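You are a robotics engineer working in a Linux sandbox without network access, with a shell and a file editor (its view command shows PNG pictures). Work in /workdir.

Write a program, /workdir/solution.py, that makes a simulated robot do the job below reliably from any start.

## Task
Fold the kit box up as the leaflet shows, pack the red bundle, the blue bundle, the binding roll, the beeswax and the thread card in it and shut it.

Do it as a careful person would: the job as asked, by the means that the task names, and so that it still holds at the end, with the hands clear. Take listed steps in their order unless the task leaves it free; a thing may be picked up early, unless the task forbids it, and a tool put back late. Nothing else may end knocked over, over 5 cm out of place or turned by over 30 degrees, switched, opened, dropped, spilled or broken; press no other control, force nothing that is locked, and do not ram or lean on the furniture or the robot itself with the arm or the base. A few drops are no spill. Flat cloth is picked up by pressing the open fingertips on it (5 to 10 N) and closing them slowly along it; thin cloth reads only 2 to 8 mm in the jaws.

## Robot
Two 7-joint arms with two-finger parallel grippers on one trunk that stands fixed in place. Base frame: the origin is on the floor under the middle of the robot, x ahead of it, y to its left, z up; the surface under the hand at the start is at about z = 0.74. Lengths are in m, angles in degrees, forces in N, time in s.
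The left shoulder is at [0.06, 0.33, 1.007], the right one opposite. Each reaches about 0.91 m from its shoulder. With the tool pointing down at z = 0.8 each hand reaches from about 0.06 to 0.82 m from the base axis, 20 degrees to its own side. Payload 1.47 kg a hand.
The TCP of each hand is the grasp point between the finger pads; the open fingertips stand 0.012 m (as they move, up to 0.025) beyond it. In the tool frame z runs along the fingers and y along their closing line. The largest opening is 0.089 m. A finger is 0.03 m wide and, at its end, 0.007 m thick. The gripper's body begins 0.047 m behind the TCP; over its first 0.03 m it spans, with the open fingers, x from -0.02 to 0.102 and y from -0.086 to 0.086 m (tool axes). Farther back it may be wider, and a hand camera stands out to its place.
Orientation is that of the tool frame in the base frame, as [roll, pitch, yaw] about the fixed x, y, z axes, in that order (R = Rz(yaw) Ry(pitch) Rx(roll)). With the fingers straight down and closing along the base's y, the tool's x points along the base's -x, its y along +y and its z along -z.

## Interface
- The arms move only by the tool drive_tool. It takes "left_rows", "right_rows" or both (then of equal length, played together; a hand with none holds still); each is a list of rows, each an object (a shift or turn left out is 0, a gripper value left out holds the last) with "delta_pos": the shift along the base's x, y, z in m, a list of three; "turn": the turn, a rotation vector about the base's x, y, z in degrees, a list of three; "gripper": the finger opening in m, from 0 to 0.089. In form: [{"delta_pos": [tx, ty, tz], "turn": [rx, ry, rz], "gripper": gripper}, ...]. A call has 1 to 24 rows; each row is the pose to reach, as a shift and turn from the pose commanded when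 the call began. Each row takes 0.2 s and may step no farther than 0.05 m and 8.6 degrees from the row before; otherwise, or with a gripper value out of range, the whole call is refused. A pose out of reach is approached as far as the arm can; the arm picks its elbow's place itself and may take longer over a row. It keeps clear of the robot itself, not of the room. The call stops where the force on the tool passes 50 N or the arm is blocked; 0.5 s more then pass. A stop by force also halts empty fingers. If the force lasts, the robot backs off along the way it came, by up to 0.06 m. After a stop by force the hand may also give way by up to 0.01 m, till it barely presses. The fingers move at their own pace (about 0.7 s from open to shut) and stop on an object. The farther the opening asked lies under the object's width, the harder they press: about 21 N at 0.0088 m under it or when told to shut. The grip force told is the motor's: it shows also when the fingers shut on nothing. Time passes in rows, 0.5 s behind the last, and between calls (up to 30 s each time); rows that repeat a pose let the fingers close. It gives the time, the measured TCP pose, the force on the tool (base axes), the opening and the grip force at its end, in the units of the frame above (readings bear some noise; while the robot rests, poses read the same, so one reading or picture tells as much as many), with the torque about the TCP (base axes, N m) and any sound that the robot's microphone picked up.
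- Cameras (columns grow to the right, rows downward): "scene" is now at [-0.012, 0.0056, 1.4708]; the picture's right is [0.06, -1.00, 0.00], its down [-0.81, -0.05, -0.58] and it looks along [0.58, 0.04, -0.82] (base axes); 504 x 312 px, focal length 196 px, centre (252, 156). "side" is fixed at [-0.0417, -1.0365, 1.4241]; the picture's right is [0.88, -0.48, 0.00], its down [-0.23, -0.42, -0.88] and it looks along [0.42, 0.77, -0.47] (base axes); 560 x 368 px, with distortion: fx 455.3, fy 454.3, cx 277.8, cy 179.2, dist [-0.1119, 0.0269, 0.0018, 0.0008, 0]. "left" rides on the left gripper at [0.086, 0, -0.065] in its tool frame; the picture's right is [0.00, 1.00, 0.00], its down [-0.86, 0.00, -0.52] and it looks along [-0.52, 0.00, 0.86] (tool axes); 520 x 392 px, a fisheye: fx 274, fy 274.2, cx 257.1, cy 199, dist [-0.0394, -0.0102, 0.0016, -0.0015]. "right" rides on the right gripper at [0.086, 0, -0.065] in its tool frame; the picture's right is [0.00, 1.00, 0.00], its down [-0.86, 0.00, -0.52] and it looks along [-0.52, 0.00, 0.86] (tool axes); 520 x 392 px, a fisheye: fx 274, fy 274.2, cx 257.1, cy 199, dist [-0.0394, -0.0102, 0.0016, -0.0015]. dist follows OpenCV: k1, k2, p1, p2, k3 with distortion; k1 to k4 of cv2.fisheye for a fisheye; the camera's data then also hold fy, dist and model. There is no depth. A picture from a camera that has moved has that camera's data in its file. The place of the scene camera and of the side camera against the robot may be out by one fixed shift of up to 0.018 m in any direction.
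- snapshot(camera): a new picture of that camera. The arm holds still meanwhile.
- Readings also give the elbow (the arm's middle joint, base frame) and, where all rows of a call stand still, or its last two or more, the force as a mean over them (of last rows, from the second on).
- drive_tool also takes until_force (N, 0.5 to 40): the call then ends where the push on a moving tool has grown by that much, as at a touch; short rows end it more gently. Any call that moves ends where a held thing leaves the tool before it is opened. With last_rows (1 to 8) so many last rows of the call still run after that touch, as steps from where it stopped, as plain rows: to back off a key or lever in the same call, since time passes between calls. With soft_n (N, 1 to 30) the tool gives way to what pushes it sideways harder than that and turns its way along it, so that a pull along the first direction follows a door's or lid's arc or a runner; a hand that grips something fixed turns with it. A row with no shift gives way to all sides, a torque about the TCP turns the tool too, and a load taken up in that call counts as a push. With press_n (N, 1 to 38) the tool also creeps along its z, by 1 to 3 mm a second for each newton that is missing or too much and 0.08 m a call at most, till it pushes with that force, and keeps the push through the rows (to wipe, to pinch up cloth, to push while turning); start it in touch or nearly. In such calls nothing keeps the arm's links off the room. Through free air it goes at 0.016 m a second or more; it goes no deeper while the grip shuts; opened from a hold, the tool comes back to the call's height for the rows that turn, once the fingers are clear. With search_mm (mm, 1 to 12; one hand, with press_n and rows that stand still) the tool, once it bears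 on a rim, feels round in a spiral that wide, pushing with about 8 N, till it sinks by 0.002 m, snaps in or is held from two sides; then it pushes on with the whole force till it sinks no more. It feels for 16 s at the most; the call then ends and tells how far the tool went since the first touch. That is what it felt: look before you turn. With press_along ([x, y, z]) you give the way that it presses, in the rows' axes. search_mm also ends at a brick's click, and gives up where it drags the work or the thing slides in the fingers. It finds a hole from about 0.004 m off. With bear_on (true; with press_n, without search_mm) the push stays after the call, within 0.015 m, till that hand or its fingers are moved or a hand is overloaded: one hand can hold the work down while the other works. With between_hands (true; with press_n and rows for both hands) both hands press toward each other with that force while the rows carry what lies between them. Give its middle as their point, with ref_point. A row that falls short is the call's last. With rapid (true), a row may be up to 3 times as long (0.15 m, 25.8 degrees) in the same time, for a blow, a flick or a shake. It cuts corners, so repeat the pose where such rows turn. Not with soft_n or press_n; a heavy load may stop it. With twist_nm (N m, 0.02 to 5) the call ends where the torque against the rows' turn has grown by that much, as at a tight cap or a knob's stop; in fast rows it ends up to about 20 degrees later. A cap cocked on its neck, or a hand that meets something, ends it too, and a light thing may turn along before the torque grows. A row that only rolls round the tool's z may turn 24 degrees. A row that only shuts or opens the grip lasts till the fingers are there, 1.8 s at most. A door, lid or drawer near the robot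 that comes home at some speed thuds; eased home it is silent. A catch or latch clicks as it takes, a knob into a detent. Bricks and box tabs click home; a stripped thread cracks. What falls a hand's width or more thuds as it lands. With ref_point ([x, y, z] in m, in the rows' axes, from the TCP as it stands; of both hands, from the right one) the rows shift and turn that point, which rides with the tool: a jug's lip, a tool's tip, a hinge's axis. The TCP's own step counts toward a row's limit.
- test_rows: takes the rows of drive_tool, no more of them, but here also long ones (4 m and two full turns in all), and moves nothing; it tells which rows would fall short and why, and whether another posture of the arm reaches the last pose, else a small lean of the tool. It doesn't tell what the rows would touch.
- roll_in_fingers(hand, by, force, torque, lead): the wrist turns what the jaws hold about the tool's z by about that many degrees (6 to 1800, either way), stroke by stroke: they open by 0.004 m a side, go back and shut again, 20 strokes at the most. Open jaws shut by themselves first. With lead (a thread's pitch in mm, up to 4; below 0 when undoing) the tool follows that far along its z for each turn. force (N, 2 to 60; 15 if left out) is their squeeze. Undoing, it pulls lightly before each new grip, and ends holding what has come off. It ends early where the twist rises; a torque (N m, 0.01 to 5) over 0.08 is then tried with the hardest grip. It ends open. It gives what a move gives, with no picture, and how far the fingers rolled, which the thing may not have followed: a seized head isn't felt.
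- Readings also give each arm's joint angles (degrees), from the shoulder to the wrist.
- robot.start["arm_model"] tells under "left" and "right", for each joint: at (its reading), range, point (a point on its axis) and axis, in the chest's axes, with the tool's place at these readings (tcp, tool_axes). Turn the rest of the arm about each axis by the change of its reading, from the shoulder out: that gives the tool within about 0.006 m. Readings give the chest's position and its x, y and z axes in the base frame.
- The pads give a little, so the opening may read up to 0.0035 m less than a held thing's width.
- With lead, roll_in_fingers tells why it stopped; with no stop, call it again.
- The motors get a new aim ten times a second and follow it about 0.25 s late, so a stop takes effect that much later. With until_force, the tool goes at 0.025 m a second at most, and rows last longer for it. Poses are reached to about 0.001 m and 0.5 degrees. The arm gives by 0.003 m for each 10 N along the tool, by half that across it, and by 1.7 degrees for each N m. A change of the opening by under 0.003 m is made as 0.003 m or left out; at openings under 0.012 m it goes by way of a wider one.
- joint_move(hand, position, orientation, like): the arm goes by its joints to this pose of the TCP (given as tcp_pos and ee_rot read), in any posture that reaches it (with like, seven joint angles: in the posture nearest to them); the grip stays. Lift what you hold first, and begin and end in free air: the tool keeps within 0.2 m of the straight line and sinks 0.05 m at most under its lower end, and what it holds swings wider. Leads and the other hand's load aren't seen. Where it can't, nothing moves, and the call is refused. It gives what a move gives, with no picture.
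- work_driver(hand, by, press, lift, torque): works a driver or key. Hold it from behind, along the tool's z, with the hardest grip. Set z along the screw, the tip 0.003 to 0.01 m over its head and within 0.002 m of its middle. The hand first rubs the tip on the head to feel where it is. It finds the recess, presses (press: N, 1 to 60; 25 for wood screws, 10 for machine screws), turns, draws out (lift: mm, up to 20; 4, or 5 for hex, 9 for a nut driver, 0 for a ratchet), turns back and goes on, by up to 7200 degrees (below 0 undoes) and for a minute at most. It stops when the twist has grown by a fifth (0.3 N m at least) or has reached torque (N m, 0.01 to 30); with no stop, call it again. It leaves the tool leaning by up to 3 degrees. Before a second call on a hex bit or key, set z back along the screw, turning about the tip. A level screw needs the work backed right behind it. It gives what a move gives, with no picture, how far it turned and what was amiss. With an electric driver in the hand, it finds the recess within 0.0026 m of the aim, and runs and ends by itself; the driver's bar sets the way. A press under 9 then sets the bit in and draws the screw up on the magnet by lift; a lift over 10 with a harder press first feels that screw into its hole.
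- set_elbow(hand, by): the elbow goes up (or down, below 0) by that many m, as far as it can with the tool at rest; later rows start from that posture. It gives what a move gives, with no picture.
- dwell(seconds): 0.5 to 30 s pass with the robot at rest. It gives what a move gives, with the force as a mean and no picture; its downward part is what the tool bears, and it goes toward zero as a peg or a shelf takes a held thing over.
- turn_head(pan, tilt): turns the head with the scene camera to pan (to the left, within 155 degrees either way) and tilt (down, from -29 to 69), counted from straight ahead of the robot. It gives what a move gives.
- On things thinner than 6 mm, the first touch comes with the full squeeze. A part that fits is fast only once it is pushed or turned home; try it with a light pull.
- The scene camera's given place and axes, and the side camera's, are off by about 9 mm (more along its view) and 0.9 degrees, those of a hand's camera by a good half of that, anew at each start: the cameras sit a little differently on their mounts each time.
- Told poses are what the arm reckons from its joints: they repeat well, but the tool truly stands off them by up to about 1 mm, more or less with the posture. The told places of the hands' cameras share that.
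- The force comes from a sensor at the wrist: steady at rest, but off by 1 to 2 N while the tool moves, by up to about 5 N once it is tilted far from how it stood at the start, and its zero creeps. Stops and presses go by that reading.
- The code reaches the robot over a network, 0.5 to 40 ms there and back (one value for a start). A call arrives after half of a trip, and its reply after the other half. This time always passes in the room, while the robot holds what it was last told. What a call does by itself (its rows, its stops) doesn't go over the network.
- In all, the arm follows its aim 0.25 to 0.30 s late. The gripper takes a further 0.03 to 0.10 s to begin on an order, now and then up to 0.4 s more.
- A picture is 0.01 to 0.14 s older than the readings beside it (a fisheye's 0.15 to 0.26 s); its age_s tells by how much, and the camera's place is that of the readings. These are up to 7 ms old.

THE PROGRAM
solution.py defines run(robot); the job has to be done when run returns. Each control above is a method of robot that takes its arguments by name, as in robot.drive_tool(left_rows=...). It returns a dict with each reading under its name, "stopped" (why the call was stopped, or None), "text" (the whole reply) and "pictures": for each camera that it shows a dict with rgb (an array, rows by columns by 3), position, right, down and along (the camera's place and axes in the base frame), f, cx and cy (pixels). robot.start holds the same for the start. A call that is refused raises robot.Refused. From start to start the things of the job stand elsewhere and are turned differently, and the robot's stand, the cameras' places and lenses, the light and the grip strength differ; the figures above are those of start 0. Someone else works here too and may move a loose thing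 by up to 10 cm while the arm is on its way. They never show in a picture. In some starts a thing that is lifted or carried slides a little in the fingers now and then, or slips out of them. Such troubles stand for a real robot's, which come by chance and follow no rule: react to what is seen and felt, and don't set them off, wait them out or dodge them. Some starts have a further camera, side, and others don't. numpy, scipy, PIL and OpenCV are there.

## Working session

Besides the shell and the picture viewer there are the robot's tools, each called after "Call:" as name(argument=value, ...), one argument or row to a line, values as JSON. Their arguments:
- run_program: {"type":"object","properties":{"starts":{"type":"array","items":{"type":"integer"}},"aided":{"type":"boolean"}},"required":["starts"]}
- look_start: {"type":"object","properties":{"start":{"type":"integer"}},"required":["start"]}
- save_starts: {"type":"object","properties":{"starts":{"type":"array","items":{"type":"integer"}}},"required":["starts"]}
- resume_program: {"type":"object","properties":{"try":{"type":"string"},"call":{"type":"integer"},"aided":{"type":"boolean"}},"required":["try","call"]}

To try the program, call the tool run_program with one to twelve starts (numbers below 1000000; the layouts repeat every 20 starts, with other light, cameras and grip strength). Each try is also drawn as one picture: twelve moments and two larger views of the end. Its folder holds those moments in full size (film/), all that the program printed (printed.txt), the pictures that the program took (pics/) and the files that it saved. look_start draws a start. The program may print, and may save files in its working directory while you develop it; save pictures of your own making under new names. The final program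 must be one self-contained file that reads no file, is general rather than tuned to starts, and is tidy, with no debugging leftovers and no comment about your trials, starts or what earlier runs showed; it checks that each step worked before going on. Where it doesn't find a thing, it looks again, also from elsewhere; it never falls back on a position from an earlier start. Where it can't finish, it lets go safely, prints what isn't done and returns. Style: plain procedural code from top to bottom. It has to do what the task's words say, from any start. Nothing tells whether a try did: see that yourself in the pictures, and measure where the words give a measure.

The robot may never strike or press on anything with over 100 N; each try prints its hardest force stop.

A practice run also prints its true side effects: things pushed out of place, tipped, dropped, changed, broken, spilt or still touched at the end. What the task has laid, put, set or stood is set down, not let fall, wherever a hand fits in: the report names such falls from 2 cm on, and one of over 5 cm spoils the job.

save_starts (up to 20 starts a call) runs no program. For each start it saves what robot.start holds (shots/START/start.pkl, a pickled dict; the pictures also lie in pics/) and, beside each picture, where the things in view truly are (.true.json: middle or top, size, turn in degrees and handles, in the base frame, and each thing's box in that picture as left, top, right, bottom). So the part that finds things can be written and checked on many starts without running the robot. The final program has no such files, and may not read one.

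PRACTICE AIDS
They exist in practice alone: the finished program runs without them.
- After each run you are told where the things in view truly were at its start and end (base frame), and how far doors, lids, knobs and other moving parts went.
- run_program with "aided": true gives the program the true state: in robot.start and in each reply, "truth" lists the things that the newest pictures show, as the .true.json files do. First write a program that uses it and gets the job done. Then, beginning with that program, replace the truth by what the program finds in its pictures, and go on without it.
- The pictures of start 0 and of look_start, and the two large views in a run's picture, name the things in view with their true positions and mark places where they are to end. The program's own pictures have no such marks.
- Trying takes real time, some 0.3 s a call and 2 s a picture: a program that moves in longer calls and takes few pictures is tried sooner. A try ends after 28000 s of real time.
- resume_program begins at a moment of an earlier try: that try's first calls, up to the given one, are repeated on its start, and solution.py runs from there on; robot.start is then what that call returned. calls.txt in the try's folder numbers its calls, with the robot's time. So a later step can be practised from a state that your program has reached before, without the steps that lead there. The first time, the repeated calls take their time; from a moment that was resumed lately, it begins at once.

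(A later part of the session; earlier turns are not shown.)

```bash
cd /workdir && cat dev/src/25_things.py dev/src/28_stock.py
```

```text
# ---------------------------------------------------------------- room for the hands
GRIP_HEIGHT = 0.005     # of the fingertips over the underside of a thing that they hold
LOOK_HEIGHT = 0.13
CARRY_HEIGHT = 0.07


def gap_to_rectangle(points, place, turn, size):
    """How far points lie outside a rectangle, seen from above; negative within it."""
    over = abs(spun(points[..., :2] - place, -turn)) - np.array(size) / 2
    return np.linalg.norm(np.maximum(over, 0), axis=-1) + np.minimum(over.max(axis=-1), 0)


def hand_points(pose):
    """Points on the surface of the hand: first the fingertips, then its body and camera."""
    half = pose[6] / 2 + 0.01
    tips = [(x, side * y, 0) for x in (-0.015, 0, 0.015) for y in (half - 0.01, half) for side in (-1, 1)]
    body = [(x, side * min(half + 0.04, 0.086), -up) for x in (-0.03, 0.03) for side in (-1, 1) for up in (0.06, 0.1, 0.15, 0.2)]
    body += [(x, y, -up) for x in (-0.06, 0.07, 0.11) for y in (-0.03, 0.03) for up in (0.08, 0.12, 0.16, 0.2)]
    axes = tool_frame(pose)[1]
    return pose[:3] + vec(*tips) @ axes.T, pose[:3] + vec(*body) @ axes.T


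def gap_to_leaflet(points):
    if table.leaflet is None:
        return np.ones(points.shape[:-1])
    depth = (points[..., :2] - table.leaflet.place) @ toward(table.leaflet.turn) + LEAFLET[0] / 2
    over_slope = ((points[..., 2] - table.top) * LEAFLET[0] - depth * LEAFLET[2]) / math.hypot(LEAFLET[0], LEAFLET[2])
    return np.maximum(gap_to_rectangle(points, table.leaflet.place, table.leaflet.turn, LEAFLET[:2]), over_slope)


def gap_to_things(points, but):
    """How far points lie from all loose things but one, seen from above."""
    gaps = [np.ones(points.shape[:-1])]
    for name, thing in THINGS.items():
        if name != but and thing.place is not None:
            rim = spun(thing.outline, thing.turn)
            normals = (rim + np.roll(rim, 1, axis=0)) / np.linalg.norm(rim + np.roll(rim, 1, axis=0), axis=1, keepdims=True)
            gaps.append(((points[..., None, :2] - thing.place - rim) * normals).sum(axis=-1).max(axis=-1))
    return np.min(gaps, axis=0)


def gap_to_box(points):
    """How far points lie from the panels that stand up from the table."""
    frames = panel_frames()
    card = np.concatenate([placed(frames[name], part.points * share + part.points.mean(axis=0) * (1 - share))
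                           for name, part in PANELS.items() for share in (1, 0.6)])
    card = card[card[:, 2] > table.top + 0.008]
    return cdist(points, np.r_[card, [(0, 0, 0)]]).min(axis=1) - BOARD / 2


def room_for(pose, name):
    """The least clearance that the hand would have in this pose, at the thing of this name."""
    tips, body = hand_points(pose)
    whole = np.r_[tips, tips + 0.04 * -tool_frame(pose)[1][:, 2], body]
    return min(gap_to_things(tips, name).min(), gap_to_leaflet(whole).min() - 0.01, gap_to_box(whole).min(),
               body[:, 2].min() - table.top - 0.022)


def gap_to_work(points):
    """How far points lie from the room that the box and the folding need, on the way to the box's place and there."""
    target = work_place()
    places = np.linspace(np.r_[box.middle, box.turn], np.r_[target, 0], 8)
    return np.min([gap_to_rectangle(points, place[:2] - 0.083 * box.mirror * toward(place[2] + 90), place[2],
                                    vec(0.28, 0.567) + 2 * (0.04 if place[2] == 0 else 0.012)) for place in places], axis=0)


def work_place():
    """Where to fold the box: square to the table's edge, between that and the leaflet."""
    y = 0.085 * box.mirror
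    spare = 0.012 if box.folds["far side"] else 0.0
    x = max(0.47, table.edge + 0.16 + spare)
    far_side = vec(*[(0.165 - spare, y + box.mirror * v, table.top) for v in (0.16, 0, -0.3)])
    while x > table.edge + 0.156 and gap_to_leaflet(far_side + (x, 0, 0)).min() < 0.012:
        x -= 0.002
    return vec(x, y)


def travel(hand, pose, height=None):
    """Go up, across and down to the pose, round the leaflet if that is in the way."""
    height = height or box.headroom
    lift(hand, height)
    square_up(hand)
    here, there = rig.goal[hand], within_reach(hand, raised(pose, height))
    way = [there]
    if min(gap_to_leaflet(np.concatenate(hand_points(p))).min() for p in np.linspace(here, there, 12)[1:-1]) < 0.03:
        way = [np.r_[min(p[0], table.edge + 0.2), p[1:]] for p in (here, there)] + way
    move(hand, way)
    square_up(hand)
    move(hand, [pose])


def retire(hand):
    """Take the hand out of the other one's way."""
    if OUTWARD[hand] * rig.goal[hand][1] < 0.44 or rig.goal[hand][0] > 0.5:
        travel(hand, vec(0.4, 0.46 * OUTWARD[hand], table.top + 0.25, 0, 0, 0, 0), max(box.headroom, 0.15))


# ---------------------------------------------------------------- handling the loose things

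def width_of(thing):
    return 2 * thing.outline[:, 0].max()


def in_box(place):
    """A place on the table, in the box's frame."""
    return (place - box.middle) @ box_axes()


def best_grip(name):
    """The hand and its pose that take the thing by its sides with the most room, upright if possible; or None."""
    thing = THINGS[name]
    options = []
    for hand in HANDS:
        outward = heading(thing.place - SHOULDER[hand])
        for bearing in outward + wrap(thing.turn + 90 + np.arange(0, 360, thing.period) - outward):
            for pitch, roll, spare in product((0, -10, 10, -20, 20, -30, 30), (0, -7, 7), (0.02, 0.008)):
                opening = width_of(thing) + spare
                height = GRIP_HEIGHT + 0.012 * abs(sin(pitch)) + 0.02 * abs(sin(roll))
                pose = np.r_[thing.place, table.top + height, bearing, spun(vec(pitch, roll), bearing), opening]
                cost = (abs(pitch) + abs(roll)) / 2000 + 0.004 * (spare < 0.01) + abs(bearing - outward) / 60000
                cost += abs(bearing - rig.goal[hand][3]) / 90000 + 0.03 * np.linalg.norm(thing.place - SHOULDER[hand])
                if abs(bearing - outward) < 118 and spare_reach(hand, pose) > 0:
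                    options.append((cost, hand, pose, pitch))
    best = -np.inf, None
    for cost, hand, pose, pitch in sorted(options, key=lambda option: option[0]):
        if 0.01 - cost < best[0]:
            break
        room = room_for(pose, name)
        if room > 0.001 and min(room, 0.01) - cost > best[0]:
            best = min(room, 0.01) - cost, (hand, pose, pitch)
    return best[1]


def look_closely(hand, pose, name):
    """Look at a thing from above this pose. Returns whether it still lies where it was thought to."""
    retire(other(hand))
    travel(hand, at_height(pose, LOOK_HEIGHT))
    before = THINGS[name].place
    if not find_thing(look(hand), name, before - 0.16, before + 0.16):
        THINGS[name].place = None
        raise Setback(f"the {name} is not where it was")
    return np.linalg.norm(THINGS[name].place - before) < 0.015


def slide_thing(name, goal):
    """Draw a thing toward a place by pressing the shut fingertips on its top."""
    thing = THINGS[name]
    hand = min(HANDS, key=lambda h: np.linalg.norm(thing.place - SHOULDER[h]))
    outward = heading(thing.place - SHOULDER[hand])

    def pressing():
        poses = [within_reach(hand, np.r_[thing.place, table.top + thing.height + 0.012, outward + turn, lean, 0])
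                 for turn in (0, -50, 50, -100, 100) for lean in ((0, 0), (-15, 0), (0, -15), (0, 15))]
        return max(poses, key=lambda pose: round(min(room_for(pose, name), 0.02), 3))
    look_closely(hand, pressing(), name)
    pose = pressing()
    move(hand, [at_height(pose, 0.07), pose])
    if not touch_down(hand, 0.02, 2.5):
        raise Setback(f"the fingers missed the {name}")
    follow(hand, [moved(rig.goal[hand], goal - thing.place)], 0.006, press_n=5, press_along=[0, 0, -1])
    dev_log("slid", hand)
    thing.place = goal
    lift(hand, LOOK_HEIGHT)
    if not find_thing(look(hand), name, goal - 0.16, goal + 0.16):
        thing.place = None
        raise Setback(f"the {name} is lost from sight")


def holds(hand, name):
    return rig.reading[hand + "_gripper_width"] > width_of(THINGS[name]) - 0.0065


def pick_up(name):
    """Take a thing by its sides. Returns the hand and how far that leans along the fingers' width."""
    thing = THINGS[name]
    for _ in range(8):
        grip = best_grip(name)
        if grip is None:
            slide_thing(name, thing.place + 0.07 * freest_way(name))
        elif look_closely(grip[0], grip[1], name):
            first, grip = grip, best_grip(name)
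            if grip and grip[0] == first[0]:
                break
    else:
        raise Setback(f"there is no way to grip the {name}")
    hand, pose, pitch = grip
    move(hand, [at_height(pose, LOOK_HEIGHT), moved(pose, 0.024 * UP)])
    if touch_down(hand, 0.024, 4.0) and rig.goal[hand][2] > pose[2] + 0.004:
        raise Setback(f"the fingers met something beside the {name}")
    move(hand, [opened(rig.goal[hand], width_of(thing) - 0.01)] * 5)
    dev_log("gripped", hand)
    if not holds(hand, name):
        raise Setback(f"the fingers missed the {name}")
    rig.holding = hand, name
    return hand, pitch


def freest_way(name):
    """The direction in which a thing can be drawn nearer with the most room."""
    thing = THINGS[name]
    shoulder = min(SHOULDER.values(), key=lambda place: np.linalg.norm(thing.place - place))

    def merit(way):
        path = np.c_[thing.place + np.outer((0.03, 0.07), way), [table.top] * 2]
        room = np.minimum.reduce([gap_to_things(path, name), gap_to_leaflet(path), gap_to_box(path), path[:, 0] - table.edge,
                                  path[:, 1] - table.right, table.left - path[:, 1]])
        return np.minimum(room, 0.1).sum() + 0.04 * way @ toward(heading(shoulder - thing.place))
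    return max(toward(np.arange(0, 360, 15)).T, key=merit)


def set_down(hand, name, pose, gently=0.028):
    """Lower what the hand holds from above this pose, the last stretch gently, until it rests, and let go."""
    move(hand, [at_height(pose, rig.goal[hand][2] - table.top), moved(pose, gently * UP)])
    if not holds(hand, name):
        raise Setback(f"the {name} slipped out of the fingers")
    touch_down(hand, gently + 0.006, 3.0)
    dev_log("set", hand)
    if rig.goal[hand][2] > pose[2] + 0.013:
        raise Setback(f"the {name} came down on something")
    rig.holding = None
    move(hand, [opened(rig.goal[hand], width_of(THINGS[name]) + 0.005)] * 3)
    THINGS[name].place, THINGS[name].turn = pose[:2], pose[3] - 90
    lift(hand, 0.08)


def set_aside(hand, name, pitch):
    """Put what the hand holds on a free place of the mat, clear of the work and easy to reach."""
    thing = THINGS[name]
    radius = np.linalg.norm(thing.outline, axis=1).max()
    places = grid((table.edge + 0.03 + radius, table.right + 0.02 + radius), (0.8, table.left - 0.02 - radius), 0.01).reshape(-1, 2)
    points = np.c_[places, np.full(len(places), table.top)]
    reach = np.linalg.norm(places - SHOULDER[hand], axis=1)
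    room = np.minimum.reduce([gap_to_work(points) - 0.012, gap_to_things(points, name) - 0.035, gap_to_leaflet(points) - 0.09]) - radius
    place = places[np.argmax(np.minimum.reduce([room, 0.64 - reach, reach - 0.28, 0 * room]) - 0.02 * np.linalg.norm(places - thing.place, axis=1))]
    bearing = heading(place - SHOULDER[hand])
    pose = np.r_[place, table.top + GRIP_HEIGHT + 0.012 * abs(sin(pitch)), bearing, pitch * toward(bearing), rig.goal[hand][6]]
    travel(hand, at_height(pose, CARRY_HEIGHT), CARRY_HEIGHT)
    set_down(hand, name, pose)


def in_the_way(name):
    thing = THINGS[name]
    return not thing.packed and gap_to_work(thing.place + spun(thing.outline, thing.turn)).min() < 0


def clear_work_room():
    for name in THINGS:
        if in_the_way(name):
            hand, pitch = pick_up(name)
            set_aside(hand, name, pitch)


# ---------------------------------------------------------------- taking stock

def survey(along=0.0, across=0.0):
    """Pictures of the whole table from both hands; the arguments shift the places that they are taken from."""
    views = []
    stations = [{hand: vec(0.5 + along, 0.07 + across + out * side, table.top + 0.26, -90 * side, 0, lean * side, 0)
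                 for hand, side in OUTWARD.items()} for out, lean in ((0.38, -3), (0.17, 8))]
    for hand in HANDS:
        if table.edge is not None:
            travel(hand, stations[0][hand], max(box.headroom, 0.15))
    for station in stations:
        move_both(station)
        views += look(*HANDS)
        for hand in HANDS:
            square_up(hand)
    return views


def find_things(views):
    """Find all that is not yet packed, looking again from elsewhere for what does not show."""
    missing = [name for name, thing in THINGS.items() if not thing.packed]
    for offset in ((-0.08, 0.08), (0.06, -0.08), (0.0, 0.16), None):
        missing = [name for name in missing if not find_thing(views, name, (0, -1), (2, 1))]
        if not missing:
            return
        if offset:
            views = survey(*offset)
    raise Setback("not to be found: " + ", ".join(missing))


def study_blank():
    """Find the flat blank, feel the table's height and learn from the blank how the cameras sit."""
    views = survey()
    find_table(views)
    find_leaflet(views)
    box.mirror, box.turn = 1, 0.0
    search_box(views, np.arange(0, 360, 4))
    if abs(box.turn) > 90:
        box.mirror, box.turn = -1, wrap(box.turn + 180)
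    box.front_hand, box.lid_hand = HANDS[::box.mirror]
    if sum(outline_agreement(views)) < 20:
        raise Setback("the blank is not to be found")
    near = []
    centre, axis = at(vec(0, -0.083, 0), 0)[:2], toward(box.turn + 90)
    for bearing, height in ((-90, 0.13), (80, 0.13), (0, 0.17)):
        move_both({hand: np.r_[centre + 0.16 * side * axis, table.top + height, bearing * side, 0, 4 * side, 0] for hand, side in OUTWARD.items()})
        near += look(*HANDS)
    move(box.front_hand, [at(vec(0, 0.06, 0.02), 0, (0, 4))])
    if not touch_down(box.front_hand, 0.035):
        raise Setback("there is no table under the blank")
    table.top = rig.goal[box.front_hand][2] - BOARD
    lift(box.front_hand, box.headroom)
    if not fit_box(views + near, calibrate=True):
        raise Setback("the pictures of the blank do not agree")
    find_table(views)
    find_leaflet(views)
    find_things(views)


def locate(*hands):
    """Fit the box's place to new pictures from where the hands are."""
    views = look(*hands or HANDS)
    if not fit_box(views):
        raise Setback("the box does not lie as expected")
    return views


def recognise_box(views):
    """Fit the box and its folds to pictures that show all of it, searching for it if it has moved."""
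    for search in (False, True):
        if search:
            search_box(views, np.arange(-40, 41, 4))
        guess_folds(views)
        if fit_box(views, [name for name, angle in box.folds.items() if angle and name not in box.hidden and not (name.endswith(" ear") and angle > 75)]):
            top = max(placed(frame, PANELS[name].rim)[:, 2].max() for name, frame in panel_frames().items())
            box.headroom = max(0.12, top - table.top + 0.04)
            return
    raise Setback("the box is lost from sight")


def inspect():
    """Look the whole box over from two places above it, and note anything that has been moved into the way."""
    height = max(box.headroom, 0.18)
    views = []
    for go, u, v in ((bring_both, -0.05, -0.05), (move_both, 0.05, 0.0)):
        go({box.front_hand: at(vec(u, v, height), -90, (0, 6)), box.lid_hand: at(vec(u - 0.02, v - 0.33, height), 0, (-10, -6))})
        views += look(*HANDS)
    recognise_box(views)
    box.guesses = []
    for name, thing in THINGS.items():
        if not thing.packed:
            find_thing(views[2:], name, box.middle - (0.22, 0.42), box.middle + (0.22, 0.42), 1.45)


def take_stock():
    """Find the box and all things anew."""
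    views = survey()
    recognise_box(views)
    find_things(views)
    if box.guesses:
        inspect()


def slide_box(slack=1.0):
    """Slide the box to its place with the fingertips of both hands, if it is off by more than `slack` times what is usual."""
    def poses(height):
        return {hand: at(np.r_[place, height], -90 * own_side(hand), vec(0, 5 * own_side(hand)), 0.06) for hand, place in spots.items()}
    target = work_place()
    for _ in range(8):
        if (abs(np.r_[target - box.middle, box.turn]) < slack * vec(0.005, 0.02, 2.5)).all() and box.middle[0] > table.edge + 0.153:
            return
        slack = 1.0
        spots = {box.front_hand: vec(0, 0.03 if box.folds["inner wall"] else 0.16), box.lid_hand: vec(0, -0.26)}
        for place in spots.values():
            while at(np.r_[place, 0], 0)[0] < table.edge + 0.055 and place[0] < 0.06:
                place[0] += 0.01
        bring_both(poses(box.headroom))
        locate()
        move_both(poses(0.009))
        for hand in HANDS:
            tare(hand)
        play({hand: [rig.goal[hand]] * 6 for hand in HANDS}, press_n=10, press_along=[0, 0, -1])
        start = np.r_[box.middle, box.turn]
        change = np.r_[target, 0] - start
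        change += 0.4 * np.clip(change, -vec(0.03, 0.03, 8), vec(0.03, 0.03, 8))
        ways = {hand: [] for hand in HANDS}
        count = math.ceil((np.linalg.norm(change[:2]) + 0.005 * abs(change[2])) / 0.006) + 1
        for place in np.linspace(start, start + change, count + 1)[1:]:
            box.middle, box.turn = place[:2], place[2]
            for hand in HANDS:
                ways[hand].append(within_reach(hand, poses(rig.goal[hand][2] - table.top)[hand]))
        play(ways, press_n=10, press_along=[0, 0, -1])
        play({hand: [at_height(rig.goal[hand], height) for height in (0.02, 0.05)] for hand in HANDS})
        move_both(poses(0.18))
        views = look(*HANDS)
        search_box(views, np.arange(-16, 17, 2))
        recognise_box(views)
    raise Setback("the box does not slide to its place")
```

```bash
cd /workdir && cat dev/src/30_fold.py
```

```text
# ---------------------------------------------------------------- folding
SPRING_BACK = 0.59      # a crease comes to rest at about this share of the angle that it was folded to


def hold(holder, place, lean, push, pusher_pose):
    """Bring both hands over their work and pin the card to the table with the holder's fingertips."""
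    def pinning(height):
        return at(np.r_[place, height], -90 * own_side(holder), lean)
    bring_both({holder: pinning(0.12), other(holder): at_height(pusher_pose, 0.12)})
    locate()
    move(holder, [pinning(0.12), pinning(0.06), pinning(0.012)], step=0.02)
    tare(holder)
    bear_down(holder, push)


def edge_pose(edge, out, bearing, lean, opening=0.0):
    """The pose that has the leading edge of the fingertips at `edge`, the hand leaning along `out`."""
    half = FINGER + opening / 2
    return at(edge + half * np.r_[cos(lean) * out, -sin(lean)], bearing, lean * out, opening)


def on_panel(hinge, out, radius, angle, proud=0.0):
    """A point of a panel that lay along `out` and is folded by `angle`, `proud` of its middle plane on the outer side."""
    return np.r_[hinge + out * (radius * cos(angle) + proud * sin(angle)),
                 BOARD / 2 + radius * sin(angle) - proud * cos(angle)]


def pry_up(hand, name, hinge, length, bearing, push=17.0):
    """Raise a flat panel by pressing on its cut edge and carrying that edge along its arc."""
    out = PANELS[name].out[:2]
    inward = -in_base(out)
    press = dict(press_n=push, press_along=inward.tolist())
    beside = edge_pose(np.r_[hinge + out * (length + 0.008), 0.012], out, bearing, -0.5)
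    move(hand, [raised(beside, rig.goal[hand][2] - table.top), beside])
    if not touch_down(hand, 0.02):
        raise Setback("there is no table beside the card")
    # The arm gives in such a way that a push toward its shoulder lifts the fingertip off the table.
    shift(hand, 0.002 * inward - (0.0047 + 0.003 * inward[:2] @ toward(heading(SHOULDER[hand] - beside[:2]))) * UP)
    ease = 0.0
    for _ in range(6):
        play({hand: [moved(rig.goal[hand], ease * UP)] * 3}, **press)
        beyond = (rig.goal[hand][:3] - beside[:3]) @ inward - 0.008
        pushing, bearing_down = -force(hand) @ inward, force(hand)[2]
        dev_log("preload", hand)
        if beyond > 0.014 or pushing > 0.85 * push and bearing_down < 6:
            break
        # While the fingertip bears hard on the table, friction there takes the push that is meant for the card.
        ease = np.clip((bearing_down - 3) * 0.0006, 0, 0.005) * (pushing > 0.5 * push)
    if beyond > 0.014 or pushing < 0.7 * push:
        raise Setback(f"the finger missed the edge of the {name}")
    box.middle = box.middle + inward[:2] * (beyond - 0.002)
    unload = bearing_down * 0.0005 * UP
    play({hand: [moved(rig.goal[hand], unload + length * (inward * (1 - cos(a)) + UP * sin(a))) for a in (0, 2, 5, 8, 12, 16, 20, 24)]}, **press)
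    dev_log("lifted", hand)
    if -force(hand) @ inward < 0.4 * push:
        raise Setback(f"the finger slipped off the {name}")
    start = math.degrees(math.asin(np.clip((rig.goal[hand][2] - table.top) / length, 0, 1)))
    way = [moved(rig.goal[hand], length * (inward * (cos(start) - cos(a)) + UP * (sin(a) - sin(start)))) for a in np.linspace(start, 60, 8)[1:]]
    move(hand, way + way[-1:] * 2)
    dev_log("pried", hand)
    move(hand, [moved(way[k], -inward * gap) for k, gap in ((5, 0.005), (3, 0.012), (2, 0.022), (2, 0.022))])
    rig.goal[hand] = measured(hand)
    box.folds[name] = 31.0


def overfold(hand, hinge, out, length, bearing, angle):
    """Push a raised panel over to `angle` and hold it there, so that it springs back to upright."""
    def pose(a):
        edge = on_panel(hinge, out, length - np.interp(a, (30, 70), (0, 0.007)), a, BOARD / 2) - UP * np.interp(a, (30, 70), (0.013, 0))
        return raised(edge_pose(edge, out, bearing, np.interp(a, (30, 110), (2, 20))), 0.005)
    outside = moved(pose(20), in_base(out) * 0.016)
    move(hand, [at_height(outside, rig.goal[hand][2] - table.top), outside])
    tare(hand)
    move(hand, [pose(a) for a in np.linspace(20, angle, 23)])
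    wait(8)
    dev_log("overfolded", hand); dev_angles(hand)
    move(hand, [pose(a) for a in np.linspace(angle, 95, 5)] + [moved(pose(95), in_base(out) * 0.015 + 0.02 * UP)])


def fold_up(name, pusher, hinge, length, bearing, holding, angle, least, ears=()):
    """Crease a panel to `angle`, or farther until it rests at `least`; the other hand holds the card as `holding` says."""
    out = PANELS[name].out[:2]
    for _ in range(4):
        if box.folds[name] >= least:
            return
        hold(other(pusher), *holding, 32, edge_pose(np.r_[hinge + out * length, 0], out, bearing, 0))
        box.guesses = [{name: rest} | dict.fromkeys(ears, bend * (rest > 70)) for rest in range(0, 106, 6) for bend in (-8, -22)[:1 + bool(ears)]]
        if box.folds[name] < 15:
            pry_up(pusher, name, hinge, length, bearing)
        overfold(pusher, hinge, out, length, bearing, angle)
        inspect()
        if box.folds[name] > least - 20:
            angle = min(angle + (least + 3 - box.folds[name]) / SPRING_BACK, 166)
    raise Setback(f"the {name} does not stay up")


def fold_side(side):
    pusher = box.front_hand if side > 0 else box.lid_hand
    own = own_side(pusher)
    fold_up(SIDES[side] + " side", pusher, vec(side * 0.0915, -own * 0.004), 0.0485, -90 * own,
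            (vec(-side * 0.028, -own * 0.012), vec(-14 * side, -16 * own)), 153, 83, [SIDES[side] + " front ear", SIDES[side] + " back ear"])


def fold_wing(side):
    fold_up(SIDES[side] + " wing", box.lid_hand, vec(side * 0.087, -0.24), 0.0385, 90,
            (vec(-side * 0.028, -0.228), vec(-14 * side, 16)), 158, 86)


def fold_flap():
    fold_up("flap", box.lid_hand, vec(0, -0.3276), 0.0385, 0, (vec(0, -0.19), vec(0, 20)), 112, 50)


def fold_ears(end, angle=155):
    """Sweep the two ears at one end in round their hinges on the side walls."""
    hand, bearing = (box.front_hand if end > 0 else box.lid_hand), -90 * end

    def pose(a, gap=0.0):
        along, inward = vec(-side * sin(a), end * cos(a)), vec(-side * cos(a), -end * sin(a))
        half = 0.015 * abs(inward @ toward(bearing)) + FINGER * abs(inward @ toward(bearing + 90))
        return at(np.r_[vec(side * 0.093, end * 0.0932) + 0.038 * along - inward * (half + BOARD / 2 + gap), 0.012], bearing, -10 * inward)
    ears = {side: f"{word} {'front' if end > 0 else 'back'} ear" for side, word in SIDES.items()}
    for _ in range(3):
        unfolded = {side: name for side, name in ears.items() if box.folds[name] < 75}
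        if not unfolded:
            return
        hold(other(hand), vec(0, -0.05 * end), vec(0, -20 * end), 15, at(vec(0, 0.2 * end, 0), bearing))
        box.guesses = [dict(zip(unfolded.values(), rests)) for rests in product((90, -8, -22), repeat=len(unfolded))]
        for side in unfolded:
            travel(hand, pose(-30, 0.008), 0.07)
            tare(hand)
            move(hand, [pose(a) for a in np.linspace(-22, angle, 20)])
            wait(5)
            dev_log("ear", hand); dev_angles(hand)
            move(hand, [pose(angle - 20), at_height(pose(angle - 50), 0.03), at_height(pose(angle - 70), 0.07)])
        inspect()
    raise Setback("the ears do not stay in")


def press_tabs_home():
    """With the rolled wall pinched, press on its top with the other hand and draw it down until both tabs click."""
    hand, presser = box.front_hand, box.lid_hand
    travel(presser, at(vec(-0.06, 0.093, 0.064), 90, (-28, 0)), 0.075)
    tare(presser)
    for push in (10, 20, 30):
        ease = (force(presser) - in_base(vec(0, 3))) * vec(0.0003, 0.0003, 0)
        play({presser: [moved(rig.goal[presser], ease)] * 8}, press_n=push, press_along=in_base(vec(-0.1, -0.3, -1)).tolist(), bear_on=True)
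    dev_log('press', presser); dev_log('', hand); dev_angles(hand)
    for _ in range(7):
        move(hand, [moved(rig.goal[hand], -0.003 * UP)] * 3)
        dev_log('drag', hand)
        if rig.clicks >= 2:
            break
    dev_angles(hand)
    rig.goal[hand] = moved(measured(hand), 0.001 * UP)
    for gap in (0.0, 0.0135, 0.0, 0.0135, 0.0):
        move(hand, [opened(rig.goal[hand], gap)] * 4)
    if rig.clicks < 2:
        raise Setback("the front wall's tabs did not click home")


def roll_front():
    """Raise the front wall, roll the inner wall over the ears and press its tabs into the floor's slots."""
    hand, holder = box.front_hand, box.lid_hand
    out, hinge = vec(0, 1), vec(0, 0.0966)
    lean, opening = 25, 0.042

    def pushing(v, z, gap=opening):
        return edge_pose(vec(0.04, v, z), out, 0, lean, gap)

    def raising(a):
        bend, reach = (np.interp(a, (0, 15, 40), values) for values in ((31, 50, 52), (0.0467, 0.043, 0.037)))
        drop = np.interp(a, (0, 4, 15, 40), (0.017, 0.012, 0.007, 0))
        top = on_panel(hinge, out, 0.0547, a)
        return pushing(top[1] + reach * cos(a + bend), top[2] + reach * sin(a + bend) - drop, np.interp(a, (25, 80), (0, opening)))

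    def squeezing(a):
        tilt = lean * (1 - a / 90)
        inner = vec(0.0899 - 0.030 * cos(a) - 0.0015 * sin(a), 0.0515 - 0.030 * sin(a) + 0.0015 * cos(a))
        gap = (0.0985 - inner[0]) / cos(tilt)
        return at(np.r_[0.04, inner + gap / 2 * vec(cos(tilt), -sin(tilt))], 0, (0, tilt), gap)
    if "wall top" in box.hidden:
        return
    hold(holder, vec(0, -0.05), vec(0, -20), 32, at(vec(0, 0.21, 0), 0))
    box.guesses = [dict(zip(FRONT, rests)) for rests in ((0, 0, 0), (0, 0, 31), (25, 5, 35), (52, 5, 45), (52, 28, 71), (90, 90, 90))]
    if box.folds["inner wall"] < 15:
        pry_up(hand, "inner wall", vec(0, 0.148), 0.05, 0)
    lift(hand, 0.12)
    locate(hand)
    way = [raising(a) for a in (0, 2, 4, 7, 10, 15, *np.linspace(20, 90, 12))]
    outside = moved(way[0], in_base(out) * 0.015)
    move(hand, [at_height(outside, 0.1), outside])
    tare(hand)
    move(hand, way)
    dev_log('up', hand); dev_angles(hand)
    try:
        move(hand, [pushing(0.0966 - 0.040 * sin(a) + 0.0015 * cos(a), 0.0495 + 0.040 * cos(a) + 0.0015 * sin(a)) for a in np.linspace(55, 90, 5)])
        move(hand, [squeezing(a) for a in np.linspace(3, 90, 24)])
        move(hand, [opened(squeezing(90), 0.0)] * 8)
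        dev_log('squeezed', hand); dev_angles(hand)
        if rig.reading[hand + "_gripper_width"] < 2 * BOARD:
            raise Setback("the front wall did not come up")
        press_tabs_home()
    finally:
        follow(hand, [opened(measured(hand), 0.03 if rig.clicks >= 2 else 0.08)] * 5)
    dev_log('seated', hand); dev_log('', holder); dev_angles(hand)
    lift(hand, 0.08)
    move(hand, [moved(rig.goal[hand], in_base(vec(0, 0.12, 0.04)))])
    lift(holder, 0.12)
    box.folds.update(dict.fromkeys(FRONT, 90.0))
    box.hidden.update(FRONT[1:])
    box.guesses = []
    inspect()


def swing_lid(down_to):
    """Take the lid by its flap, swing it up until the back wall stands, and let it go at the angle `down_to`."""
    hand, holder = box.lid_hand, box.front_hand
    out, hinge = vec(0, -1), vec(0, -0.0966)
    bundle = THINGS["blue bundle"]

    def pinning(above):
        return at(vec(-0.015, -0.007, BOARD + bundle.height * bundle.packed + above), 0, (0, 20))

    def straddling(above):
        crease = placed(panel_frames()["flap"], vec(0, -PANELS["flap"].crease))
        return at(vec(0, in_box(crease[:2])[1] - 0.005, crease[2] - table.top + above), 0, opening=0.05)

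    def gripping(a, opening=0.0):
        lean = min(a * 0.6, 35)
        return at(on_panel(hinge, out, 0.231, a) + 0.012 * vec(0, sin(lean), cos(lean)), 0, (0, lean), opening)
    bring_both({holder: pinning(0.12), hand: straddling(0.12)})
    locate()
    first = math.degrees(math.asin(np.clip((straddling(0)[2] - table.top - BOARD) / 0.231, 0, 1)))
    move_both({holder: pinning(0.05), hand: straddling(0.05)}, {holder: pinning(0.01), hand: straddling(0.012)})
    tare(holder)
    bear_down(holder, 12)
    tare(hand)
    move(hand, [gripping(first, 0.02)] + [gripping(first)] * 5)
    dev_log('grip', hand)
    if rig.reading[hand + "_gripper_width"] < 0.001:
        raise Setback("the fingers missed the flap")
    box.headroom = 0.26
    box.guesses = [{"back wall": rest, "lid": 0.1} for rest in range(1, 60, 4)]
    move(hand, [gripping(a) for a in (*np.arange(first + 2, 90, 3), 91)])
    wait(8)
    dev_log('raise', hand); dev_angles('scene')
    move(hand, [gripping(a) for a in np.linspace(88, down_to, round((88 - down_to) / 3) + 1)])
    if not down_to:
        wait(8)
    dev_log('lowered', hand); dev_angles('scene')
    move(hand, [gripping(down_to, 0.05)] * 4)
    shift(hand, -0.06 * tool_frame(rig.goal[hand])[1][:, 2])
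    inspect()


def shut_lid():
    """Bring the lid over, tuck its flap in behind the front wall and press it down."""
    hand, tucker = box.lid_hand, box.front_hand
    out, hinge = vec(0, -1), vec(0, -0.0966)
    lean, opening = 35, 0.07

    def on_lid(a, radius):
        root = on_panel(hinge, out, 0.048, min(a, 90))
        return on_panel(root[:2], out, radius, a, BOARD / 2) + UP * (root[2] - BOARD / 2)

    def pushing(a):
        slope = max(a, 90 - lean)
        inset = np.interp(a, (125, 160), (0.02, 0.118))
        tilt = lean - max(0, a - 160)
        gap = np.interp(a, (90, 120), (0, opening))
        contact = on_lid(a, 0.183) + inset * vec(0, cos(slope), -sin(slope))
        return edge_pose(contact + FINGER * vec(0, cos(tilt), sin(tilt)) * np.clip((a - 135) / 20, 0, 1), out, 0, tilt, gap)

    def tucking(a, bend, radius=0.02):
        root = on_lid(a, 0.183) + vec(0, sin(a), cos(a)) * BOARD / 2
        return edge_pose(on_panel(root[:2], out, radius, a + bend, BOARD / 2) + UP * (root[2] - BOARD / 2), -out, 0, 25)

    def pinning(height):
        return edge_pose(vec(0, 0.09, height), -out, 0, 30)

    def bring_over_by_edge():
        def behind():
            return moved(pushing(20), in_base(out) * 0.02)
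        bring_both({tucker: pinning(0.16), hand: at_height(behind(), 0.25)})
        locate()
        move_both({tucker: pinning(0.066), hand: behind()})
        tare(tucker)
        play({tucker: [rig.goal[tucker]] * 10}, press_n=15, press_along=in_base(vec(0, -0.15, -1)).tolist(), bear_on=True)
        dev_log('pinned', tucker)
        if rig.goal[tucker][2] < table.top + 0.04:
            shift(tucker, -0.05 * tool_frame(rig.goal[tucker])[1][:, 2])
            raise Setback("the fingers slid off the front wall")
        box.headroom, box.guesses = 0.28, guesses
        tare(hand)
        move(hand, [pushing(a) for a in np.arange(20, 139, 3)])
        dev_log('shut', hand); dev_angles('scene', tucker, hand)
        move(tucker, [moved(rig.goal[tucker], in_base(vec(0, 0.006, 0.015))), aside])
        move(hand, [pushing(a) for a in np.arange(140, 161, 2)])

    def bring_over_by_root():
        """A lid that has been down before stands tall; it is pushed low, against a finger before the front wall."""
        behind = moved(pushing(160), in_base(out) * 0.13)
        bring_both({tucker: edge_pose(vec(0, 0.11, 0.015), -out, 0, 30), hand: behind})
        move(tucker, [edge_pose(vec(0, 0.1, 0.015), -out, 0, 30)])
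        box.guesses = guesses
        tare(hand)
        for p in np.linspace(behind, moved(pushing(160), in_base(out) * 0.004), 10):
            move(hand, [p], step=0.005)
            dev_log('root', hand); dev_angles('scene', tucker, hand)
        move(tucker, [aside])
        move(hand, [pushing(160)])
    guesses = [{"back wall": wall, "lid": lid, "flap": flap} for wall, lid, flap in
               ((90, 92, 88), (88, 82, 80), (85, 72, 70), (75, 60, 60), (58, 45, 60), (50, 52, 50), (45, 27, 60), (38, 12, 60), (32, 1, 60))]
    aside = edge_pose(vec(0, 0.15, 0.08), -out, 0, 25)
    if box.folds["lid"] > 30:
        bring_over_by_root()
    else:
        if box.folds["back wall"] + box.folds["lid"] < 22:
            swing_lid(55)
        box.hidden.update(set(PANELS) - {"back wall", "lid"})
        bring_over_by_edge()
    dev_log('shut 160', hand); dev_angles('scene', tucker, hand)
    move(tucker, [moved(tucking(160, 35), in_base(vec(0, 0.01, 0.01)))])
    tare(tucker)
    move(tucker, [tucking(160, b) for b in np.arange(35, 131, 5)])
    dev_log('tuck', tucker); dev_log('   ', hand); dev_angles('scene', tucker, hand)
    angles = np.arange(161, 171)
    play({tucker: [tucking(a, 130 - (a - 160)) for a in angles], hand: [pushing(a) for a in angles]})
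    dev_log('down', tucker); dev_log('   ', hand); dev_angles('scene', tucker, hand)
    move(tucker, [moved(rig.goal[tucker], in_base(by)) for by in (vec(0, 0.03, 0.005), vec(0, 0.06, 0.05))])
    move(hand, [pushing(a) for a in np.arange(171, 183)])
    wait(10)
    dev_log('shut', hand); dev_angles('scene', tucker, hand)
    move(hand, [moved(rig.goal[hand], in_base(by)) for by in (vec(0, -0.001, 0.008), vec(0, -0.006, 0.03))])
    inspect()
    if box.folds["back wall"] + box.folds["lid"] < 170:
        raise Setback("the lid does not stay shut")
```

```bash
cd /workdir && cat dev/src/40_pack.py dev/src/50_run.py dev/src/80_dev.py; cat dev/build.sh dev/s.sh dev/l.sh dev/resume.py dev/sub.py
```

```text
# ---------------------------------------------------------------- packing
# Each thing's place in the box and the direction in which the fingers hold it there.
SLOTS = {
    "red bundle": (0.044, -0.041, 0),
    "blue bundle": (-0.033, -0.008, 90),
    "binding roll": (-0.040, -0.062, 0),
    "beeswax": (0.042, 0.046, 90),
    "thread card": (-0.039, 0.051, 0),
}


def pack(name):
    """Carry a thing to its place in the box, set it down there and see that it lies inside."""
    thing = THINGS[name]
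    hand, pitch = pick_up(name)
    while pitch:
        set_aside(hand, name, pitch)
        hand, pitch = pick_up(name)

    def slot(height):
        u, v, closing = SLOTS[name]
        poses = [at(vec(u, v, height), closing + turn, opening=rig.goal[hand][6]) for turn in (-90, 90)]
        return min(poses, key=lambda pose: abs(wrap(pose[3] - heading(pose[:2] - SHOULDER[hand]))))
    travel(hand, slot(CARRY_HEIGHT), CARRY_HEIGHT)
    set_down(hand, name, slot(BOARD + GRIP_HEIGHT), 0.055)
    lift(hand, LOOK_HEIGHT)
    if not find_thing(look(hand), name, box.middle - 0.09, box.middle + 0.09):
        raise Setback(f"the {name} is not to be seen in the box")
    dev_lies(name)
    thing.packed = True


# ---------------------------------------------------------------- the job

def begin(robot):
    """Take over the robot as it stands."""
    rig.robot, rig.reading, rig.clicks, rig.holding = robot, robot.start, 0, None
    rig.tare = {hand: np.zeros(3) for hand in HANDS}
    rig.mount = {hand: np.zeros(6) for hand in HANDS}
    rig.balance = {hand: (np.zeros(2), 115.0) for hand in HANDS}
    rig.goal = {hand: vec(0, 0, 0, 0, 0, 0, robot.start[hand + "_gripper_width"]) for hand in HANDS}
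    for hand in HANDS:
        pose = measured(hand)
        by_wrist = heading(pose[:2] - SHOULDER[hand]) + OUTWARD[hand] * robot.start[hand + "_joint angles"][6]
        pose[3] = by_wrist + wrap(pose[3] - by_wrist)
        rig.goal[hand] = pose
    table.top, table.edge, table.leaflet = 0.74, None, None
    box.middle, box.folds, box.headroom = vec(0.5, 0.0), dict.fromkeys(PANELS, 0.0), 0.12
    box.guesses, box.hidden = [], set()
    for thing in THINGS.values():
        thing.place, thing.turn, thing.packed = None, 0.0, False


def let_go():
    """Set down what a hand holds, free the fingers and raise both hands."""
    for hand in HANDS:
        rig.goal[hand] = measured(hand)
    if rig.holding and holds(*rig.holding):
        set_aside(*rig.holding, 0)
    rig.holding = None
    for hand in HANDS:
        follow(hand, [opened(rig.goal[hand], max(rig.goal[hand][6], 0.02))] * 3)
        lift(hand, box.headroom)


def carry_out(what, step):
    """Do one step of the job, taking stock and trying again after a setback. Returns whether it got done."""
    for attempt in range(5):
        try:
            if attempt:
                let_go()
            if attempt and step != study_blank:
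                take_stock()
            if step != study_blank and not box.folds["back wall"]:
                clear_work_room()
                slide_box(3.0 if box.folds["far side"] and not attempt else 1.0)
            step()
            return True
        except (Setback, rig.robot.Refused) as trouble:
            print(f"{what}: {trouble}")
            dev_trouble()
    return False


STEPS = [
    ("finding the blank", study_blank),
    ("the far side", lambda: fold_side(1)),
    ("the near side", lambda: fold_side(-1)),
    ("the back ears", lambda: fold_ears(-1)),
    ("the front ears", lambda: fold_ears(1)),
    ("the front wall", roll_front),
    ("the far wing", lambda: fold_wing(1)),
    ("the near wing", lambda: fold_wing(-1)),
    ("the flap", fold_flap),
    ("the back wall", lambda: swing_lid(0)),
    *((f"packing the {name}", lambda name=name: pack(name)) for name in THINGS),
    ("shutting the lid", shut_lid),
]


import pickle, copy, traceback, time as _time
np.set_printoptions(precision=4, suppress=True, linewidth=200)
TRUTH = {}; NOW = {}; DATA = []; MARKS = []; FITS = []; LAST = {}
def dev_name(n):
    n = n[8:].replace('lid flap', 'flap').replace('lid wing', 'wing')
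    far, near = ('left', 'right') if getattr(box, 'mirror', 1) > 0 else ('right', 'left')
    return n.replace(far, 'far').replace(near, 'near')
def dev_truth(reply):
    now = {t['name']: t for t in reply.get('truth') or []}
    TRUTH.update(now); return now
def dev_log(tag, hand):
    p = measured(hand); A = box_axes(); f = force(hand)
    print(f"   {tag} t={rig.reading['time']} {hand[0]}", np.round(np.r_[A.T @ (p[:2] - box.middle), p[2] - table.top] * 1000, 1), 'F', np.round(np.r_[A.T @ f[:2], f[2]], 1), rig.reading[hand + '_gripper_width'], dev_sound())
def dev_sound():
    return ' '.join(l for l in rig.reading['text'].split('\n') if any(w in l for w in ('sound', 'click', 'thud', 'heard')))
def dev_changed():
    out = {}
    for n, v in TRUTH.items():
        if 'now' in v and n.startswith('kit') and abs(v['now'] - LAST.get(n, 0)) > 1.0: LAST[n] = out[dev_name(n)] = v['now']
    return out or ''
def dev_angles(*cams):
    if 'truth' not in rig.robot.start and not TRUTH or not DEV_ANGLES: return
    for c in cams or ('scene',): dev_truth(rig.robot.snapshot(camera=c))
    e = in_box(vec(*TRUTH['kit box']['centre'][:2])) * 1000 if 'kit box' in TRUTH else np.zeros(2)
    print('      true', dev_changed(), f'BOX {np.round(e)}' if abs(e).max() > 3 else '')
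DEV_ANGLES = True
def dev_why(why):
    if 'as much as was asked' not in why:
        print('   !!', rig.reading['time'], why[:100], [l[:300] for l in rig.reading['text'].split('\n') if 'out of reach' in l])
def dev_lies(name):
    t = TRUTH.get(name)
    if t: print('   lies off slot', np.round((in_box(vec(*t['centre'][:2])) - SLOTS[name][:2]) * 1000, 1), round(t['centre'][2], 3))
JOINTS = []
def dev_joints(): JOINTS.append((rig.reading['time'], MARKS[-1]['k'], *(np.r_[rig.reading[h + '_joint angles'], rig.reading[h + '_elbow'], rig.reading[h + '_tcp_pos']] for h in HANDS)))
def dev_elbow(hand, before):
    p = measured(hand) - rig.goal[hand]
    if abs(before[2]) > 50 or abs(rig.reading[hand + '_joint angles'][2]) > 20 or np.linalg.norm(p[:3]) > 0.003 or rig.reading['stopped']: print('   elbow', rig.reading['time'], hand, np.round(before[:3]), '->', np.round(rig.reading[hand + '_joint angles'][:3]), np.round(p[:3] * 1000, 1), rig.reading['stopped'] or '')
def dev_refused(r): print('   !! refused', rig.reading['time'], str(r)[:200])
def dev_state():
    return copy.deepcopy(dict(box=vars(box), table=vars(table), rig={k: v for k, v in vars(rig).items() if k not in ('robot', 'reading')}, things={n: (t.place, t.turn, t.packed) for n, t in THINGS.items()}))
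def dev_restore(s):
    vars(box).update(s['box']); vars(table).update(s['table']); table.back = s['table'].get('back', (table.edge or 0) + 0.68); vars(rig).update(s['rig'])
    for n, t in THINGS.items(): t.place, t.turn, t.packed = s['things'][n]
def dev_shot(hand):
    r = rig.robot.snapshot(camera=hand); dev_truth(r)
    DATA.append(dict(hand=hand, view=r['pictures'][hand], truth=r.get('truth'), time=rig.reading['time'], state=dev_state(), step=MARKS[-1]['step'] if MARKS else ''))
    return r['pictures'][hand]
def dev_fit(m, right, wrong, loose):
    FITS.append((len(m), float(np.median(abs(m)))))
    b = TRUTH.get('kit box'); e = ''
    if b: e = f"err {np.round((box.middle - b['centre'][:2]) * 1000, 1)} {wrap(box.turn - b['yaw'], 180):.1f}"
    if hasattr(rig, 'robot'): print(f"   fit#{len(DATA) - 1} {right}/{wrong} {FITS[-1][1]:.2f}px at {np.round(box.middle, 3)} {box.turn:.1f} {e}", dev_folds(loose), dev_changed())
def dev_folds(loose):
    true = {dev_name(n): v['now'] for n, v in TRUTH.items() if 'now' in v and n.startswith('kit')}
    return ' '.join(f"{''.join(w[0] for w in n.split())}={box.folds[n]:.0f}({true.get(n, 999):.0f})" for n in loose)
def dev_spot(name, score, place, turn, sure):
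    if sure == 1.45 and not (score > sure and np.linalg.norm(place - THINGS[name].place) > 0.01): return
    t = TRUTH.get(name); e = ''
    if t: e = f"err {np.round((place - t['centre'][:2]) * 1000, 1)} {wrap(turn - t['yaw'], min(90, THINGS[name].period / (2 if name == 'beeswax' else 1))):.0f}"
    if hasattr(rig, 'robot'): print(f"   spot#{len(DATA) - 1} {name} {score:.2f} {np.round(place, 3)} {e}", '' if score > sure else 'NO')
def dev_run(robot, first=0, last=99, state=None):
    begin(robot)
    if state: dev_restore(pickle.loads(bytes.fromhex(state)))
    t0 = _time.time()
    import sys; out = sys.stdout; sys.stdout = open('log.txt', 'w')
    try:
        for k, (what, step) in list(enumerate(STEPS))[first:last + 1]:
            MARKS.append(dict(k=k, step=what, time=rig.reading['time'], state=dev_state()))
            print(f"{k} {what} t={rig.reading['time']} real={_time.time() - t0:.0f}")
            if not carry_out(what, step): break
    except Exception:
        print('\n'.join(l[:150] for l in traceback.format_exc().split('\n')[-12:] if '^^' not in l and '~~' not in l))
    finally:
        MARKS.append(dict(k=-1, step='end', time=rig.reading['time'], state=dev_state()))
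        print('end', rig.reading['time'], f'real={_time.time() - t0:.0f}')
        pickle.dump(dict(data=DATA, truth=TRUTH, marks=MARKS, joints=JOINTS), open('data.pkl', 'wb'))
        sys.stdout.close(); sys.stdout = out
DEV_TROUBLES = [4]
def dev_trouble():
    print('      at', [f'{f.name}:{f.lineno}' for f in traceback.extract_tb(__import__('sys').exc_info()[2])][1:], rig.reading['time'])
    DEV_TROUBLES[0] -= 1
    if DEV_TROUBLES[0] < 0: raise RuntimeError('enough')
#!/bin/bash
cd /workdir; cat dev/src/[1-8]*.py ${1:-dev/t.py} > solution.py; python3 -m py_compile solution.py
#!/bin/bash
# s.sh RUN : short summary of troubles
for d in /workdir/runs/$1*; do echo "== $(basename $d) $(grep -E '^[0-9]+ ' $d/log.txt | tail -1 | cut -c1-40) | $(tail -1 $d/log.txt)"; grep -E '^[a-z].*: |^ +at \[|!!|Error|slip t=' $d/log.txt | grep -v "left the tool\|enough" | sed -E 's/ +/ /g; s/'"'"'//g' | cut -c1-${2:-170}; done
#!/bin/bash
# l.sh RUN [from-regex] [grep -v pattern]
for d in /workdir/runs/$1*; do echo "== $(basename $d)"; sed -n "/${2:-.}/,\$p" $d/log.txt | grep -v -E "${3:-XXXX}" | sed -E 's/ +/ /g; s/\[ /[/g; s/ \]/]/g; s/'"'"'//g' | cut -c1-${4:-190}; done
# usage: resume.py RUN k|#pic [last] [body-file]  -> writes dev/t.py, prints the call number
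import sys, pickle, re, subprocess
run, k = sys.argv[1], sys.argv[2]; last = sys.argv[3] if len(sys.argv) > 3 else 99
D = pickle.load(open(f'/workdir/runs/{run}/data.pkl', 'rb'))
calls = [l.split() for l in open(f'/workdir/runs/{run}/calls.txt').read().strip().split('\n')]
calls = [c for c in calls if c[0].isdigit()]
if k[0] == '#':
    m = D['data'][int(k[1:])]; first = [x['k'] for x in D['marks'] if x['step'] == m['step']][0]
else:
    first = int(k); m = [m for m in D['marks'] if m['k'] == first][0]
body = open(sys.argv[4]).read() + '\n' if len(sys.argv) > 4 else ''
pre = 'STEPS[%d] = ("x", experiment); globals().update(clear_work_room=lambda: None, slide_box=lambda s: None); DEV_TROUBLES[0] = 0; ' % first if body else ''
open('/workdir/dev/t.py', 'w').write(body + f"def run(robot): {pre}dev_run(robot, {first}, {last}, '{pickle.dumps(m['state']).hex()}')\n")
subprocess.run('/workdir/dev/build.sh')
print('time', m['time'], [' '.join(c) for c in calls if abs(float(c[1]) - m['time']) < 0.25 and c[3] != 'snapshot'])
def sub(f,*pairs):
    f='/workdir/dev/src/'+f; s=open(f).read()
    for a,b in zip(pairs[::2],pairs[1::2]):
        assert a in s,(f,a); s=s.replace(a,b)
    open(f,'w').write(s)
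def cut(f,a,b,new=''):
    f='/workdir/dev/src/'+f; s=open(f).read(); i=s.index(a); j=s.index(b,i) if b else len(s); open(f,'w').write(s[:i]+new+s[j:])
```

```bash
cd /workdir && dev/l.sh 055 | tail -40; dev/l.sh 056 | tail -60; ls runs/056_start94/pics | tail -40
```

```text
== 055_start94
15 shutting the lid t=1074.8 real=0
 fit#1 455/2 0.98px at [0.493 0.09] 2.3 err [0.7 3.] -0.7 {wall top: 85.3, flap: 57.7, inner wall: 93.8, front wall: 89.4, far front ear: 89.6, near front ear: 89.6, far side: 89.1, near sid
 pinned t=1085.1 l [1.8 93.4 48.3] F [-2.9 1.9 11.2] 0.0 
 shut t=1095.1 r [-0.3 -36.5 115.4] F [-0.4 -0.1 1.5] 0.07 
 true {front wall: 90.5, lid: 47.5, near wing: 97.0, far wing: 88.4} BOX [0. -4.]
 shut 160 t=1099.6 r [0.4 -63.5 56.1] F [-0. 1. 5.2] 0.0717 
 true {front wall: 89.4, lid: 75.6, back wall: 85.9, far back ear: 89.4, near back ear: 89.3} BOX [0. -4.]
 tuck t=1106.1 l [-0.9 78.8 82.4] F [0.6 6.5 0.8] 0.0 
 t=1106.1 r [0.9 -66.2 56.1] F [-0.9 -2.9 6.4] 0.0721 
 true {flap: 100.4} BOX [1. -6.]
 down t=1109.2 l [-1.8 85.3 51.8] F [-0.6 3.9 1.2] 0.0 
 t=1109.2 r [1.1 -65.7 50.1] F [-0.4 -1.7 4.7] 0.0721 
 true {flap: 91.2, lid: 84.4} BOX [-0. -8.]
 shut t=1124.0 r [0.9 -65.1 43.8] F [-0.3 -0.2 4.9] 0.0711 
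 true {lid: 93.4, back wall: 87.4} BOX [-0. -8.]
 fit#5 955/9 0.99px at [0.499 0.083] 1.8 err [5.6 0.8] -0.2 bw=88(87) l=93(93) {flap: 86.3}
end 1140.8 real=122
== 056_start94
15 shutting the lid t=1164.9 real=0
 root t=1174.1 r [-0.2 -194.7 53.] F [-0. 0. 0.] 0.07 
 true {front wall: 89.4, inner wall: 94.0, wall top: 85.1, far front ear: 89.6, back wall: 49.0, lid: 50.9, near back ear: 88.0, far back ear: 88.4, far side: 89.1, near side: 89.0} 
 root t=1175.3 r [-0.2 -180.2 53.1] F [0.2 -0.3 0.] 0.07 
 true {near wing: 96.1, far wing: 88.3} 
 root t=1176.5 r [-0.1 -166.4 53.2] F [-0.1 -0.1 0.] 0.07 
 true 
 root t=1177.7 r [0.1 -152.5 53.1] F [-0.1 -0.7 0.2] 0.07 
 true {back wall: 52.1} 
 root t=1178.8 r [0.4 -138.5 53.1] F [0.2 -0.7 0.1] 0.07 
 true {back wall: 60.9, lid: 56.4} 
 root t=1180.0 r [-0.2 -124.8 53.] F [0.4 -1.4 1.] 0.07 
 true {back wall: 68.9, lid: 58.2} 
 root t=1181.2 r [-0.8 -110.6 53.] F [-0.2 -0.8 0.5] 0.07 
 true {back wall: 78.4} 
 root t=1182.4 r [-0.8 -96.5 52.2] F [-0.4 -1.1 0.2] 0.07 
 true {back wall: 83.3, lid: 64.7, flap: 46.1} 
 root t=1183.6 r [0.2 -82.4 53.3] F [0.4 -0.7 0.6] 0.07 
 true {back wall: 86.7, lid: 67.2, near back ear: 89.3} 
 root t=1184.8 r [0.1 -69.1 54.4] F [0. -2.2 3.9] 0.0711 
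 true {back wall: 88.4, far back ear: 89.5, flap: 47.8} 
 shut 160 t=1186.7 r [0. -64.4 52.9] F [0.7 -0.6 0.4] 0.07 
 true {lid: 70.7, flap: 45.8} BOX [-0. 3.]
 tuck t=1193.8 l [2.1 81.8 90.9] F [0.4 10.3 2.5] 0.0 
 t=1193.8 r [1.3 -69.8 52.1] F [-0.9 -8.4 1.2] 0.0717 
 true {back wall: 85.2, lid: 74.9, flap: 99.8} 
 down t=1196.4 l [0.8 88.7 58.3] F [0.6 7.9 0.8] 0.0 
 t=1196.4 r [1.1 -68.6 47.1] F [-1. -7.7 1.6] 0.0707 
 true {back wall: 86.5, lid: 84.0, flap: 96.3} 
 !! 1197.4 stopped in row 3 (right hand): the held thing left the tool; the commanded pose is now the measured []
 shut t=1211.6 r [0.3 -64.4 41.7] F [0.1 -0.2 2.2] 0.0697 
 true {lid: 94.2} BOX [-0. 4.]
 fit#3 1067/10 0.75px at [0.499 0.09] 1.8 err [5.4 1.] -0.2 bw=87(88) l=91(94) {flap: 85.5}
end 1225.6 real=129
866_right.json
866_right.png
868_scene.json
868_scene.png
869_left.json
869_left.png
870_right.json
870_right.png
873_scene.json
873_scene.png
874_left.json
874_left.png
875_right.json
875_right.png
879_scene.json
879_scene.png
880_left.json
880_left.png
881_right.json
881_right.png
883_scene.json
883_scene.png
884_left.json
884_left.png
885_right.json
885_right.png
890_scene.json
890_scene.png
891_left.json
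891_left.png
892_right.json
892_right.png
899_left.json
899_left.png
900_right.json
900_right.png
903_left.json
903_left.png
904_right.json
904_right.png
```

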